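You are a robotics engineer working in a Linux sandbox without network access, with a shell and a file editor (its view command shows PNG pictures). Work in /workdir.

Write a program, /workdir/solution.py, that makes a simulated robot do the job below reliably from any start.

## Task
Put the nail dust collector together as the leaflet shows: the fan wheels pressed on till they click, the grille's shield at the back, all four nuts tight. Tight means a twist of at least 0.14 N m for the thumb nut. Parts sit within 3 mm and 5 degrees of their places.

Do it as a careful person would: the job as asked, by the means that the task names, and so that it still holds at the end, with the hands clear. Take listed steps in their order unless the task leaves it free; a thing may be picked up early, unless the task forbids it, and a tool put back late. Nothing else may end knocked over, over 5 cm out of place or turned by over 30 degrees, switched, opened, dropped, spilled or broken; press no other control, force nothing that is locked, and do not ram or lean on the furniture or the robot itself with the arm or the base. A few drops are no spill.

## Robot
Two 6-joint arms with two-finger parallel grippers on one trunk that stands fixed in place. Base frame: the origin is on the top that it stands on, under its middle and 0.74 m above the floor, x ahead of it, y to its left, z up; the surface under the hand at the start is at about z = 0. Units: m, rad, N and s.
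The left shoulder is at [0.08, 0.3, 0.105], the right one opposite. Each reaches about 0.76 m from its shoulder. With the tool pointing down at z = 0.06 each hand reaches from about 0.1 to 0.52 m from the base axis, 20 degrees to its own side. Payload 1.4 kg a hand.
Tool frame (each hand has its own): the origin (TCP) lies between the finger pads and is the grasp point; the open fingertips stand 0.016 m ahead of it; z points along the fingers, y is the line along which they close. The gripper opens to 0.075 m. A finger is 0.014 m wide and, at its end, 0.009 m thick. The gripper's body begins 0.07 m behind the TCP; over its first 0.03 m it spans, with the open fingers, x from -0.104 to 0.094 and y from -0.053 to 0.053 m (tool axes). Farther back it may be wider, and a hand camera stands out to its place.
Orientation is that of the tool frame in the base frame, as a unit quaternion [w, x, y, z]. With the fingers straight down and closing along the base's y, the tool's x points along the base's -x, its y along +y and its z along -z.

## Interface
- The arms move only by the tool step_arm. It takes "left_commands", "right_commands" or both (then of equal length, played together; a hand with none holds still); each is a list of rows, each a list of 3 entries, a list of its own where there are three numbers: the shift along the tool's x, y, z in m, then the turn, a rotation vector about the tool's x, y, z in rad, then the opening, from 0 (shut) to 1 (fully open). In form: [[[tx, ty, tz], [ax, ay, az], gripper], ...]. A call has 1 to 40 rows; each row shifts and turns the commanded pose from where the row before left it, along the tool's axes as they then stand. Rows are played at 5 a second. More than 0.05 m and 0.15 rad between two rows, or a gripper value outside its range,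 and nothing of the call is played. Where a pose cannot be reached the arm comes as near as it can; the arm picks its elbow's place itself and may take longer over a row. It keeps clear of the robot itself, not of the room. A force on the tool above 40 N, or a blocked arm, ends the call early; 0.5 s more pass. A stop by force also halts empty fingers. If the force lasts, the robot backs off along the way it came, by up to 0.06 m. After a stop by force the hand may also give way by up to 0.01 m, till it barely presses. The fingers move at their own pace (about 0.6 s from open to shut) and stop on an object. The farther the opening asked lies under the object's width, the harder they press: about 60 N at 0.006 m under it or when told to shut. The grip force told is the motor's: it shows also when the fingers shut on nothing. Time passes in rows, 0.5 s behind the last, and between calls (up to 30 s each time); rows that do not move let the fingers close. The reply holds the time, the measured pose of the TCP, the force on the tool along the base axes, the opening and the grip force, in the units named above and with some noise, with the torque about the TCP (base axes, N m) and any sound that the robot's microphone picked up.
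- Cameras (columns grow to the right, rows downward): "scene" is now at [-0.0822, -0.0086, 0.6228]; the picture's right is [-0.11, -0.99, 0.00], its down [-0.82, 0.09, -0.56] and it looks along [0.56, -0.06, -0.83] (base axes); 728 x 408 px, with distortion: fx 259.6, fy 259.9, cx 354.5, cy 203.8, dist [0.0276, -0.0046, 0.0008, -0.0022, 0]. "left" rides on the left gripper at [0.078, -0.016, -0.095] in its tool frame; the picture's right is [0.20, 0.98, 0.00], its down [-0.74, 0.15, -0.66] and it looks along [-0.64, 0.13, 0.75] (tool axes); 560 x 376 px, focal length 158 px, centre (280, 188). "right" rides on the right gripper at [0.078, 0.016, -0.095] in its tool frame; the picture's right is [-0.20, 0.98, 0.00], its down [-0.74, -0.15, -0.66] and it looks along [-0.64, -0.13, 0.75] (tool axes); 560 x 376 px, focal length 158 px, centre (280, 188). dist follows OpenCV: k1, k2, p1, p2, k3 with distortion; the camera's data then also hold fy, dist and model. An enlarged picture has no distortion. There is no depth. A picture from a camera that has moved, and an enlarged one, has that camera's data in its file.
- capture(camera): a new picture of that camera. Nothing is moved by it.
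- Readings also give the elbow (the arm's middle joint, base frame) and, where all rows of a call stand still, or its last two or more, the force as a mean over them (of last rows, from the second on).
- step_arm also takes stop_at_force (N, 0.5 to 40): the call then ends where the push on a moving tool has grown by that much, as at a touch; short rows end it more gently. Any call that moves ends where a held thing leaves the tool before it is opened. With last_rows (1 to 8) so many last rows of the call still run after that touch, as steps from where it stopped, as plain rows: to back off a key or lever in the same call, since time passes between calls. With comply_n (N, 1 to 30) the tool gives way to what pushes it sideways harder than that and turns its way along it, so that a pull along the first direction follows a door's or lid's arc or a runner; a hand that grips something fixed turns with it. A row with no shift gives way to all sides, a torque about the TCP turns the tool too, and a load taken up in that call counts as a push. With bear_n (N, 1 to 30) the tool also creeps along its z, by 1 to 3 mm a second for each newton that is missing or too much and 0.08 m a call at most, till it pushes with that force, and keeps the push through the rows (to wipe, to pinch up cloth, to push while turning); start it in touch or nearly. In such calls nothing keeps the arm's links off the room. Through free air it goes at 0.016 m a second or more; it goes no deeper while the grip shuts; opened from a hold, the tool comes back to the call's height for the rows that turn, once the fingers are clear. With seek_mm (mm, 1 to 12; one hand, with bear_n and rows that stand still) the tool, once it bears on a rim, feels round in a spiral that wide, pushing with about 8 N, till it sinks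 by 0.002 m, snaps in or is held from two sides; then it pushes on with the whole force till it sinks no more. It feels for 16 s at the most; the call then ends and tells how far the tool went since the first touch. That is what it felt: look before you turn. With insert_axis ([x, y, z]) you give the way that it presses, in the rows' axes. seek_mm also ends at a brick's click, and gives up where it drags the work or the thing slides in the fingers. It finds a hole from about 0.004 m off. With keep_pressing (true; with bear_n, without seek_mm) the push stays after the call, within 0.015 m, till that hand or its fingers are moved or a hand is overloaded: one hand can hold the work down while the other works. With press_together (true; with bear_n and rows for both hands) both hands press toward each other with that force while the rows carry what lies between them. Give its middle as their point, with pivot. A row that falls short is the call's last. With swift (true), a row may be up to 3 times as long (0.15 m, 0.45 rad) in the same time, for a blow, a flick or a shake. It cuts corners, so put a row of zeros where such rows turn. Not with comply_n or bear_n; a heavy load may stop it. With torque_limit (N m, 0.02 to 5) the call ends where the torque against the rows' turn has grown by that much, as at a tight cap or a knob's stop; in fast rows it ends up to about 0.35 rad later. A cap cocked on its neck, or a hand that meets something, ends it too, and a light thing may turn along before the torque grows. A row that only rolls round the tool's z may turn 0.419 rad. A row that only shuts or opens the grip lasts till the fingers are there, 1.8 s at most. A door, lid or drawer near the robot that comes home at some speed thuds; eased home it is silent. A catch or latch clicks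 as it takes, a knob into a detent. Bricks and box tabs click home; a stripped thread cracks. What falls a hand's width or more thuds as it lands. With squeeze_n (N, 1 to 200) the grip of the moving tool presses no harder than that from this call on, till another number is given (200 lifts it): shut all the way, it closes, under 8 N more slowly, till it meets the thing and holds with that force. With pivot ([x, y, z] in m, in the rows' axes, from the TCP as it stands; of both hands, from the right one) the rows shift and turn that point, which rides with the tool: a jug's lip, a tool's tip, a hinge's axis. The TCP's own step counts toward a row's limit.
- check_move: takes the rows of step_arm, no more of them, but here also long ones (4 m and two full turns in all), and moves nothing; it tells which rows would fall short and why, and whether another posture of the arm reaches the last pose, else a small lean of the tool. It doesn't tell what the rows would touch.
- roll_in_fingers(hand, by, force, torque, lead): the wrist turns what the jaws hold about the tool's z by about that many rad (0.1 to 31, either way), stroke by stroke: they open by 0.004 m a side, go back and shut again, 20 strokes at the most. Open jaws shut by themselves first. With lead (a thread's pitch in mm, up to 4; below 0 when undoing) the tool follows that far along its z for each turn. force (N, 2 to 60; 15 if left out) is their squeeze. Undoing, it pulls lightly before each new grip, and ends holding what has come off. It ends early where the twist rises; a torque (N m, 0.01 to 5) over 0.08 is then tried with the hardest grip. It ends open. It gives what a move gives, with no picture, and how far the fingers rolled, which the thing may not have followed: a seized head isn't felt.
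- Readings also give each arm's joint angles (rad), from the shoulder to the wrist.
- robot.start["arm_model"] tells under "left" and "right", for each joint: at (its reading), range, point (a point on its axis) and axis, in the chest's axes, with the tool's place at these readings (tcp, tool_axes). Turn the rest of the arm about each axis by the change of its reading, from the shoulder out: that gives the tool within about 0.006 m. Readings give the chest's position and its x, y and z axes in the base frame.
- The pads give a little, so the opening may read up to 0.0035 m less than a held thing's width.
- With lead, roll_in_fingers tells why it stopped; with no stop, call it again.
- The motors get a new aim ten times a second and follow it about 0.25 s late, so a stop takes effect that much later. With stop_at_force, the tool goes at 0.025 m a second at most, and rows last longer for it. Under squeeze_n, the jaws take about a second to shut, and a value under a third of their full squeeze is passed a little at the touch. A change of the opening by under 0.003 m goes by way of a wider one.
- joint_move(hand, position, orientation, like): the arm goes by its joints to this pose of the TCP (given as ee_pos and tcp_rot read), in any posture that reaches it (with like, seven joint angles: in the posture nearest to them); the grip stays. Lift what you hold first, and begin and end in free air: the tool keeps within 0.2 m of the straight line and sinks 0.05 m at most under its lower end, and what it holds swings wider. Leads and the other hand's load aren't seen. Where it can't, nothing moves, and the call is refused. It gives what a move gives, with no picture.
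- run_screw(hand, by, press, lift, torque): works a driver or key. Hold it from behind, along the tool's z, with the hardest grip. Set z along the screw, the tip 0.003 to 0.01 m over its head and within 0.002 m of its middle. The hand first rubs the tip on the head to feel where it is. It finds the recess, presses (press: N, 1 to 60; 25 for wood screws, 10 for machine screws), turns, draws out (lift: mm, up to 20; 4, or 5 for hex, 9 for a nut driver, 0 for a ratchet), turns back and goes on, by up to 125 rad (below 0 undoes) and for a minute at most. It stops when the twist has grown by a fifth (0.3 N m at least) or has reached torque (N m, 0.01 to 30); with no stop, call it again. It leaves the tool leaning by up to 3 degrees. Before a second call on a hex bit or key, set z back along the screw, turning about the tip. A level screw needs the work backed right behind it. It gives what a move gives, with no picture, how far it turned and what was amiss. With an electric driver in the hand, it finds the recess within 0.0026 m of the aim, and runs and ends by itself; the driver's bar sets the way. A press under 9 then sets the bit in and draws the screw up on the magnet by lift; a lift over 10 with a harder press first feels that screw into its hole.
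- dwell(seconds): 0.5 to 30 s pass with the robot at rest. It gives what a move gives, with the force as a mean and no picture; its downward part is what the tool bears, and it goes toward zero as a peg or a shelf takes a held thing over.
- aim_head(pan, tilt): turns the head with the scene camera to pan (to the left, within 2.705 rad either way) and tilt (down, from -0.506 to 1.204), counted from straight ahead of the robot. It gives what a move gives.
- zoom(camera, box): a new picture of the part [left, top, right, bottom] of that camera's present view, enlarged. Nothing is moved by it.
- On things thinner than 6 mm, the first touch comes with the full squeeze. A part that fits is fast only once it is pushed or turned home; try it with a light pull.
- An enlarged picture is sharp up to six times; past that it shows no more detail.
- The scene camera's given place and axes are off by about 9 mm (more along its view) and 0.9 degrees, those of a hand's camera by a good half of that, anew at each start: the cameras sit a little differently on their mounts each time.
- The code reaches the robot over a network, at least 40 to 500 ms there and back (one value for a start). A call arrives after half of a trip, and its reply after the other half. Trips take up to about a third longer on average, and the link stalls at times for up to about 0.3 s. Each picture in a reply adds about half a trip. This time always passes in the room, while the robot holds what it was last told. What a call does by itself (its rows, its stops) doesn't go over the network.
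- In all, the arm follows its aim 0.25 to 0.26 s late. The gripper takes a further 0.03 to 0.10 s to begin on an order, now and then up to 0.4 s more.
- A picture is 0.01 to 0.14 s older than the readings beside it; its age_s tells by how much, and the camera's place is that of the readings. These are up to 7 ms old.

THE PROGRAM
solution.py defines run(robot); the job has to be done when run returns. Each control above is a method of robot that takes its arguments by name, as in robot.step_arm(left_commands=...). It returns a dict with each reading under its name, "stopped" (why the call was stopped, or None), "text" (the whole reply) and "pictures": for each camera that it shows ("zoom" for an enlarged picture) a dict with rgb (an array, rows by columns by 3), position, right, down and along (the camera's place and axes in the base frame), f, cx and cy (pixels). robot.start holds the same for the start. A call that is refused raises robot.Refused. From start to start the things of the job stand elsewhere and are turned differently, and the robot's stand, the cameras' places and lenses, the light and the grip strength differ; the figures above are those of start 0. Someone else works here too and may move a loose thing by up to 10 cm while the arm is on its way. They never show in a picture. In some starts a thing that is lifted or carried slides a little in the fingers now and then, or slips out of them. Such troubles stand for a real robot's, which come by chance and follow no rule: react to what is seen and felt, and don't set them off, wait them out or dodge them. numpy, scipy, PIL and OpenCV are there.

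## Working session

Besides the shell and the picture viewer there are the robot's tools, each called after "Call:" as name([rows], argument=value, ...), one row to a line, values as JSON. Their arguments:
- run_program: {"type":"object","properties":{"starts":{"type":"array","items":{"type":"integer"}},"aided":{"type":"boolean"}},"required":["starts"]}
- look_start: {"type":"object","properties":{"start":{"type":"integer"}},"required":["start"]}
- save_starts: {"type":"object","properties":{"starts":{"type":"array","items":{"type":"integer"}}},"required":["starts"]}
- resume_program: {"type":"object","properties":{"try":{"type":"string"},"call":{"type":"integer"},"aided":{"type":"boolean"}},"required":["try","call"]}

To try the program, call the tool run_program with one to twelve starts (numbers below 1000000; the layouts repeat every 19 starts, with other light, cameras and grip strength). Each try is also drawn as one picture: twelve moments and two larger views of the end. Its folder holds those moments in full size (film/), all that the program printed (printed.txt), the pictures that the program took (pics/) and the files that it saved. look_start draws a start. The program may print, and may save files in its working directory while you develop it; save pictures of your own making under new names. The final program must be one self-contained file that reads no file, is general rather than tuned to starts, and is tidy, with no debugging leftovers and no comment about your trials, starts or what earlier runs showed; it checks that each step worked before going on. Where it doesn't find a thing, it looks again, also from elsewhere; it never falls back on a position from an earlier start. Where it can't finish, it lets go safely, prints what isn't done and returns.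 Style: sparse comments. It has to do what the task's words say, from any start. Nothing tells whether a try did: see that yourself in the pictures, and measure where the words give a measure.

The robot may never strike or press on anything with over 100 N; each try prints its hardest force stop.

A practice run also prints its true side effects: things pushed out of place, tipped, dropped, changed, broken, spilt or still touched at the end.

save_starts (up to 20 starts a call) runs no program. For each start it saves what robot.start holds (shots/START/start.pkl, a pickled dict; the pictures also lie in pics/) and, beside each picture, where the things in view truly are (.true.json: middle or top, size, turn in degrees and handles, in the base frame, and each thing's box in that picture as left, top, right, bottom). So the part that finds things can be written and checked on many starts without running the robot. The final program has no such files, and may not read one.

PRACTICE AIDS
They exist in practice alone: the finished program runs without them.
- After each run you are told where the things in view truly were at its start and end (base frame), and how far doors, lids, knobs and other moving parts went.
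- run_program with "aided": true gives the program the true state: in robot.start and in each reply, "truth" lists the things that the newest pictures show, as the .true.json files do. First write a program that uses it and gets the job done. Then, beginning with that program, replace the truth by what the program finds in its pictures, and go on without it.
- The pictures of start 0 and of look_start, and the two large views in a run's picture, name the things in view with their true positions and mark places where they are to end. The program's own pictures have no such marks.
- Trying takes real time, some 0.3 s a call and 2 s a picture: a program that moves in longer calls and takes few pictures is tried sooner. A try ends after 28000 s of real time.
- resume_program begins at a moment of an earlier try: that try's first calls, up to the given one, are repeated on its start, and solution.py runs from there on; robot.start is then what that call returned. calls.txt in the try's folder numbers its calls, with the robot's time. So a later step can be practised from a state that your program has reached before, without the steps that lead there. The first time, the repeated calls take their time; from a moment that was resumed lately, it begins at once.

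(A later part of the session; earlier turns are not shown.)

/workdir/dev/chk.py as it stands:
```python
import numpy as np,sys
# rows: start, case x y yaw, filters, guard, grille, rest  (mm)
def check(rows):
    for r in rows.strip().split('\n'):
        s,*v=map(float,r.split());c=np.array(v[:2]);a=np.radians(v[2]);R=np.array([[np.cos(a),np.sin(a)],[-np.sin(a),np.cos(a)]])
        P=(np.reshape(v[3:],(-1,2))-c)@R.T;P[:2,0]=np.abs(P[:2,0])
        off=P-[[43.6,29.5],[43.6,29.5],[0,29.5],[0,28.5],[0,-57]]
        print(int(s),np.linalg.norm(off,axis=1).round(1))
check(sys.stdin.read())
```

Call:
run_program(starts=[140,141,142,143], aided=false)

```text
start 140: the program ran to its end; ended at 1551 s after 924 calls; force stops 0; side effects: none; picture: runs/055_start140/film.png
truly, at the start (base frame, m): dust collector case middle [0.457, -0.222, 0.041], turned 135.0 degrees; fan motor middle [0.353, -0.077, 0.014], turned 26.0 degrees; pleated filter middle [0.55, -0.402, 0.011], turned 95.0 degrees; fan motor middle [0.081, -0.128, 0.014], turned -100.0 degrees; pleated filter middle [0.642, -0.491, 0.011], turned -137.0 degrees; fan guard middle [0.496, -0.557, 0.011], turned 130.0 degrees; top grille middle [0.337, -0.39, 0.014], turned 138.0 degrees; wrist rest middle [0.708, -0.358, 0.018], turned 145.0 degrees; fan wheel middle [0.202, -0.255, 0.008], turned -92.0 degrees; fan wheel middle [0.232, -0.044, 0.008], turned 146.0 degrees; thumb nut middle [0.41, -0.038, 0.008], turned -77.0 degrees; thumb nut middle [0.369, -0.002, 0.008], turned -5.0 degrees; thumb nut middle [0.195, 0.03, 0.008], turned 167.0 degrees; thumb nut middle [0.298, 0.06, 0.008], turned -170.0 degrees; bamboo tray middle [0.252, 0.426, 0.015], turned 45.0 degrees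; dust collector leaflet middle [0.255, -0.587, 0.133], turned 138.0 degrees
truly, at the end (base frame, m): dust collector case middle [0.29, -0.111, 0.041], turned 128.0 degrees; pleated filter middle [0.293, -0.163, 0.056], turned 128.0 degrees; pleated filter middle [0.238, -0.094, 0.056], turned -52.0 degrees; fan guard middle [0.267, -0.129, 0.053], turned -52.0 degrees; top grille middle [0.267, -0.129, 0.081], turned 128.0 degrees; wrist rest middle [0.335, -0.075, 0.063], turned -52.0 degrees; thumb nut middle [0.178, -0.075, 0.078], turned -82.0 degrees; thumb nut middle [0.299, -0.228, 0.078], turned -56.0 degrees; thumb nut middle [0.356, -0.183, 0.078], turned 116.0 degrees; thumb nut middle [0.234, -0.03, 0.078], turned 163.0 degrees; bamboo tray middle [0.252, 0.426, 0.015], turned 45.0 degrees
Done.

start 141: the program ran to its end; ended at 1982 s after 1083 calls; force stops 0; side effects: none; picture: runs/055_start141/film.png
truly, at the start (base frame, m): dust collector case middle [0.52, -0.307, 0.041], turned 137.0 degrees; fan motor middle [0.39, -0.166, 0.014], turned -129.0 degrees; pleated filter middle [0.617, -0.463, 0.011], turned 140.0 degrees; fan motor middle [0.462, -0.1, 0.014], turned 123.0 degrees; pleated filter middle [0.699, -0.568, 0.011], turned -93.0 degrees; fan guard middle [0.557, -0.622, 0.011], turned -44.0 degrees; top grille middle [0.362, -0.441, 0.014], turned 138.0 degrees; wrist rest middle [0.729, -0.427, 0.018], turned 134.0 degrees; fan wheel middle [0.211, -0.282, 0.008], turned 163.0 degrees; fan wheel middle [0.213, -0.086, 0.008], turned 33.0 degrees; thumb nut middle [0.301, -0.154, 0.008], turned -52.0 degrees; thumb nut middle [0.376, -0.219, 0.008], turned 123.0 degrees; thumb nut middle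 [0.344, -0.093, 0.008], turned 76.0 degrees; thumb nut middle [0.302, 0.061, 0.008], turned -175.0 degrees; bamboo tray middle [0.323, 0.356, 0.015], turned 45.0 degrees; dust collector leaflet middle [0.24, -0.62, 0.133], turned 131.0 degrees
truly, at the end (base frame, m): dust collector case middle [0.248, -0.076, 0.041], turned 140.0 degrees; pleated filter middle [0.262, -0.126, 0.056], turned -39.0 degrees; fan motor middle [0.195, -0.072, 0.021], turned -113.0 degrees; pleated filter middle [0.195, -0.071, 0.056], turned -39.0 degrees; fan guard middle [0.23, -0.098, 0.053], turned 141.0 degrees; top grille middle [0.23, -0.098, 0.081], turned 141.0 degrees; wrist rest middle [0.284, -0.031, 0.063], turned 141.0 degrees; thumb nut middle [0.328, -0.133, 0.078], turned -107.0 degrees; thumb nut middle [0.176, -0.008, 0.078], turned 147.0 degrees; thumb nut middle [0.282, -0.189, 0.078], turned 63.0 degrees; thumb nut middle [0.131, -0.064, 0.078], turned -178.0 degrees; bamboo tray middle [0.323, 0.356, 0.015], turned 45.0 degrees
Trying again: the motor did not go in
Done.

start 142: the program ran to its end; ended at 1681 s after 1037 calls; force stops 0; side effects: none; picture: runs/055_start142/film.png
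truly, at the start (base frame, m): dust collector case middle [0.46, -0.202, 0.041], turned 135.0 degrees; fan motor middle [0.323, -0.098, 0.014], turned 157.0 degrees; pleated filter middle [0.563, -0.407, 0.011], turned 132.0 degrees; fan motor middle [0.212, 0.036, 0.014], turned -167.0 degrees; pleated filter middle [0.431, -0.486, 0.011], turned -36.0 degrees; fan guard middle [0.555, -0.597, 0.011], turned 112.0 degrees; top grille middle [0.305, -0.361, 0.014], turned 142.0 degrees; wrist rest middle [0.701, -0.38, 0.018], turned -25.0 degrees; fan wheel middle [0.196, -0.152, 0.008], turned 1.0 degrees; fan wheel middle [0.074, -0.113, 0.008], turned -117.0 degrees; thumb nut middle [0.42, -0.042, 0.008], turned 62.0 degrees; thumb nut middle [0.341, -0.022, 0.008], turned 27.0 degrees; thumb nut middle [0.238, -0.017, 0.008], turned -145.0 degrees; thumb nut middle [0.286, 0.021, 0.008], turned 145.0 degrees; bamboo tray middle [0.252, 0.426, 0.015], turned 45.0 degrees; dust collector leaflet middle [0.212, -0.586, 0.133], turned 136.0 degrees
truly, at the end (base frame, m): dust collector case middle [0.366, -0.126, 0.041], turned 120.0 degrees; pleated filter middle [0.318, -0.103, 0.056], turned 120.0 degrees; pleated filter middle [0.362, -0.179, 0.056], turned -60.0 degrees; fan guard middle [0.341, -0.142, 0.053], turned 120.0 degrees; top grille middle [0.342, -0.141, 0.081], turned 120.0 degrees; wrist rest middle [0.416, -0.098, 0.063], turned 120.0 degrees; thumb nut middle [0.323, -0.038, 0.078], turned 73.0 degrees; thumb nut middle [0.261, -0.074, 0.078], turned -13.0 degrees; thumb nut middle [0.421, -0.208, 0.078], turned 31.0 degrees; thumb nut middle [0.358, -0.244, 0.078], turned 48.0 degrees; bamboo tray middle [0.252, 0.426, 0.015], turned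 45.0 degrees
Done.

start 143: the program ran to its end; ended at 1927 s after 1201 calls; force stops 0; side effects: none; picture: runs/055_start143/film.png
truly, at the start (base frame, m): dust collector case middle [0.52, -0.291, 0.041], turned 139.0 degrees; fan motor middle [0.377, -0.029, 0.014], turned 145.0 degrees; pleated filter middle [0.606, -0.485, 0.011], turned 137.0 degrees; fan motor middle [0.413, -0.081, 0.014], turned 110.0 degrees; pleated filter middle [0.707, -0.567, 0.011], turned 154.0 degrees; fan guard middle [0.566, -0.709, 0.011], turned 65.0 degrees; top grille middle [0.406, -0.434, 0.014], turned 134.0 degrees; wrist rest middle [0.752, -0.429, 0.018], turned -57.0 degrees; fan wheel middle [0.275, -0.243, 0.008], turned -137.0 degrees; fan wheel middle [0.165, -0.15, 0.008], turned 71.0 degrees; thumb nut middle [0.364, -0.159, 0.008], turned 47.0 degrees; thumb nut middle [0.273, -0.133, 0.008], turned -16.0 degrees; thumb nut middle [0.231, -0.059, 0.008], turned -81.0 degrees; thumb nut middle [0.309, -0.003, 0.008], turned 110.0 degrees; bamboo tray middle [0.323, 0.356, 0.015], turned 45.0 degrees; dust collector leaflet middle [0.279, -0.563, 0.133], turned 135.0 degrees
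truly, at the end (base frame, m): dust collector case middle [0.256, -0.025, 0.041], turned 144.0 degrees; fan motor middle [0.203, -0.025, 0.021], turned -16.0 degrees; pleated filter middle [0.274, -0.074, 0.056], turned 145.0 degrees; fan motor middle [0.274, -0.075, 0.021], turned 88.0 degrees; pleated filter middle [0.2, -0.024, 0.056], turned -36.0 degrees; fan guard middle [0.239, -0.049, 0.053], turned 144.0 degrees; top grille middle [0.239, -0.051, 0.081], turned 144.0 degrees; wrist rest middle [0.289, 0.021, 0.063], turned 144.0 degrees; thumb nut middle [0.18, 0.037, 0.078], turned 64.0 degrees; thumb nut middle [0.339, -0.077, 0.078], turned -45.0 degrees; thumb nut middle [0.297, -0.136, 0.078], turned -87.0 degrees; thumb nut middle [0.138, -0.022, 0.078], turned 84.0 degrees; bamboo tray middle [0.323, 0.356, 0.015], turned 45.0 degrees
Trying again: the guard is out of reach
Done.
```

```bash
cd /workdir && md5sum solution.py && ls -d runs/*_start14[0-3]
```

```text
4813181004ea1e36730ccd1260bb7039  solution.py
runs/055_start140
runs/055_start141
runs/055_start142
runs/055_start143
```

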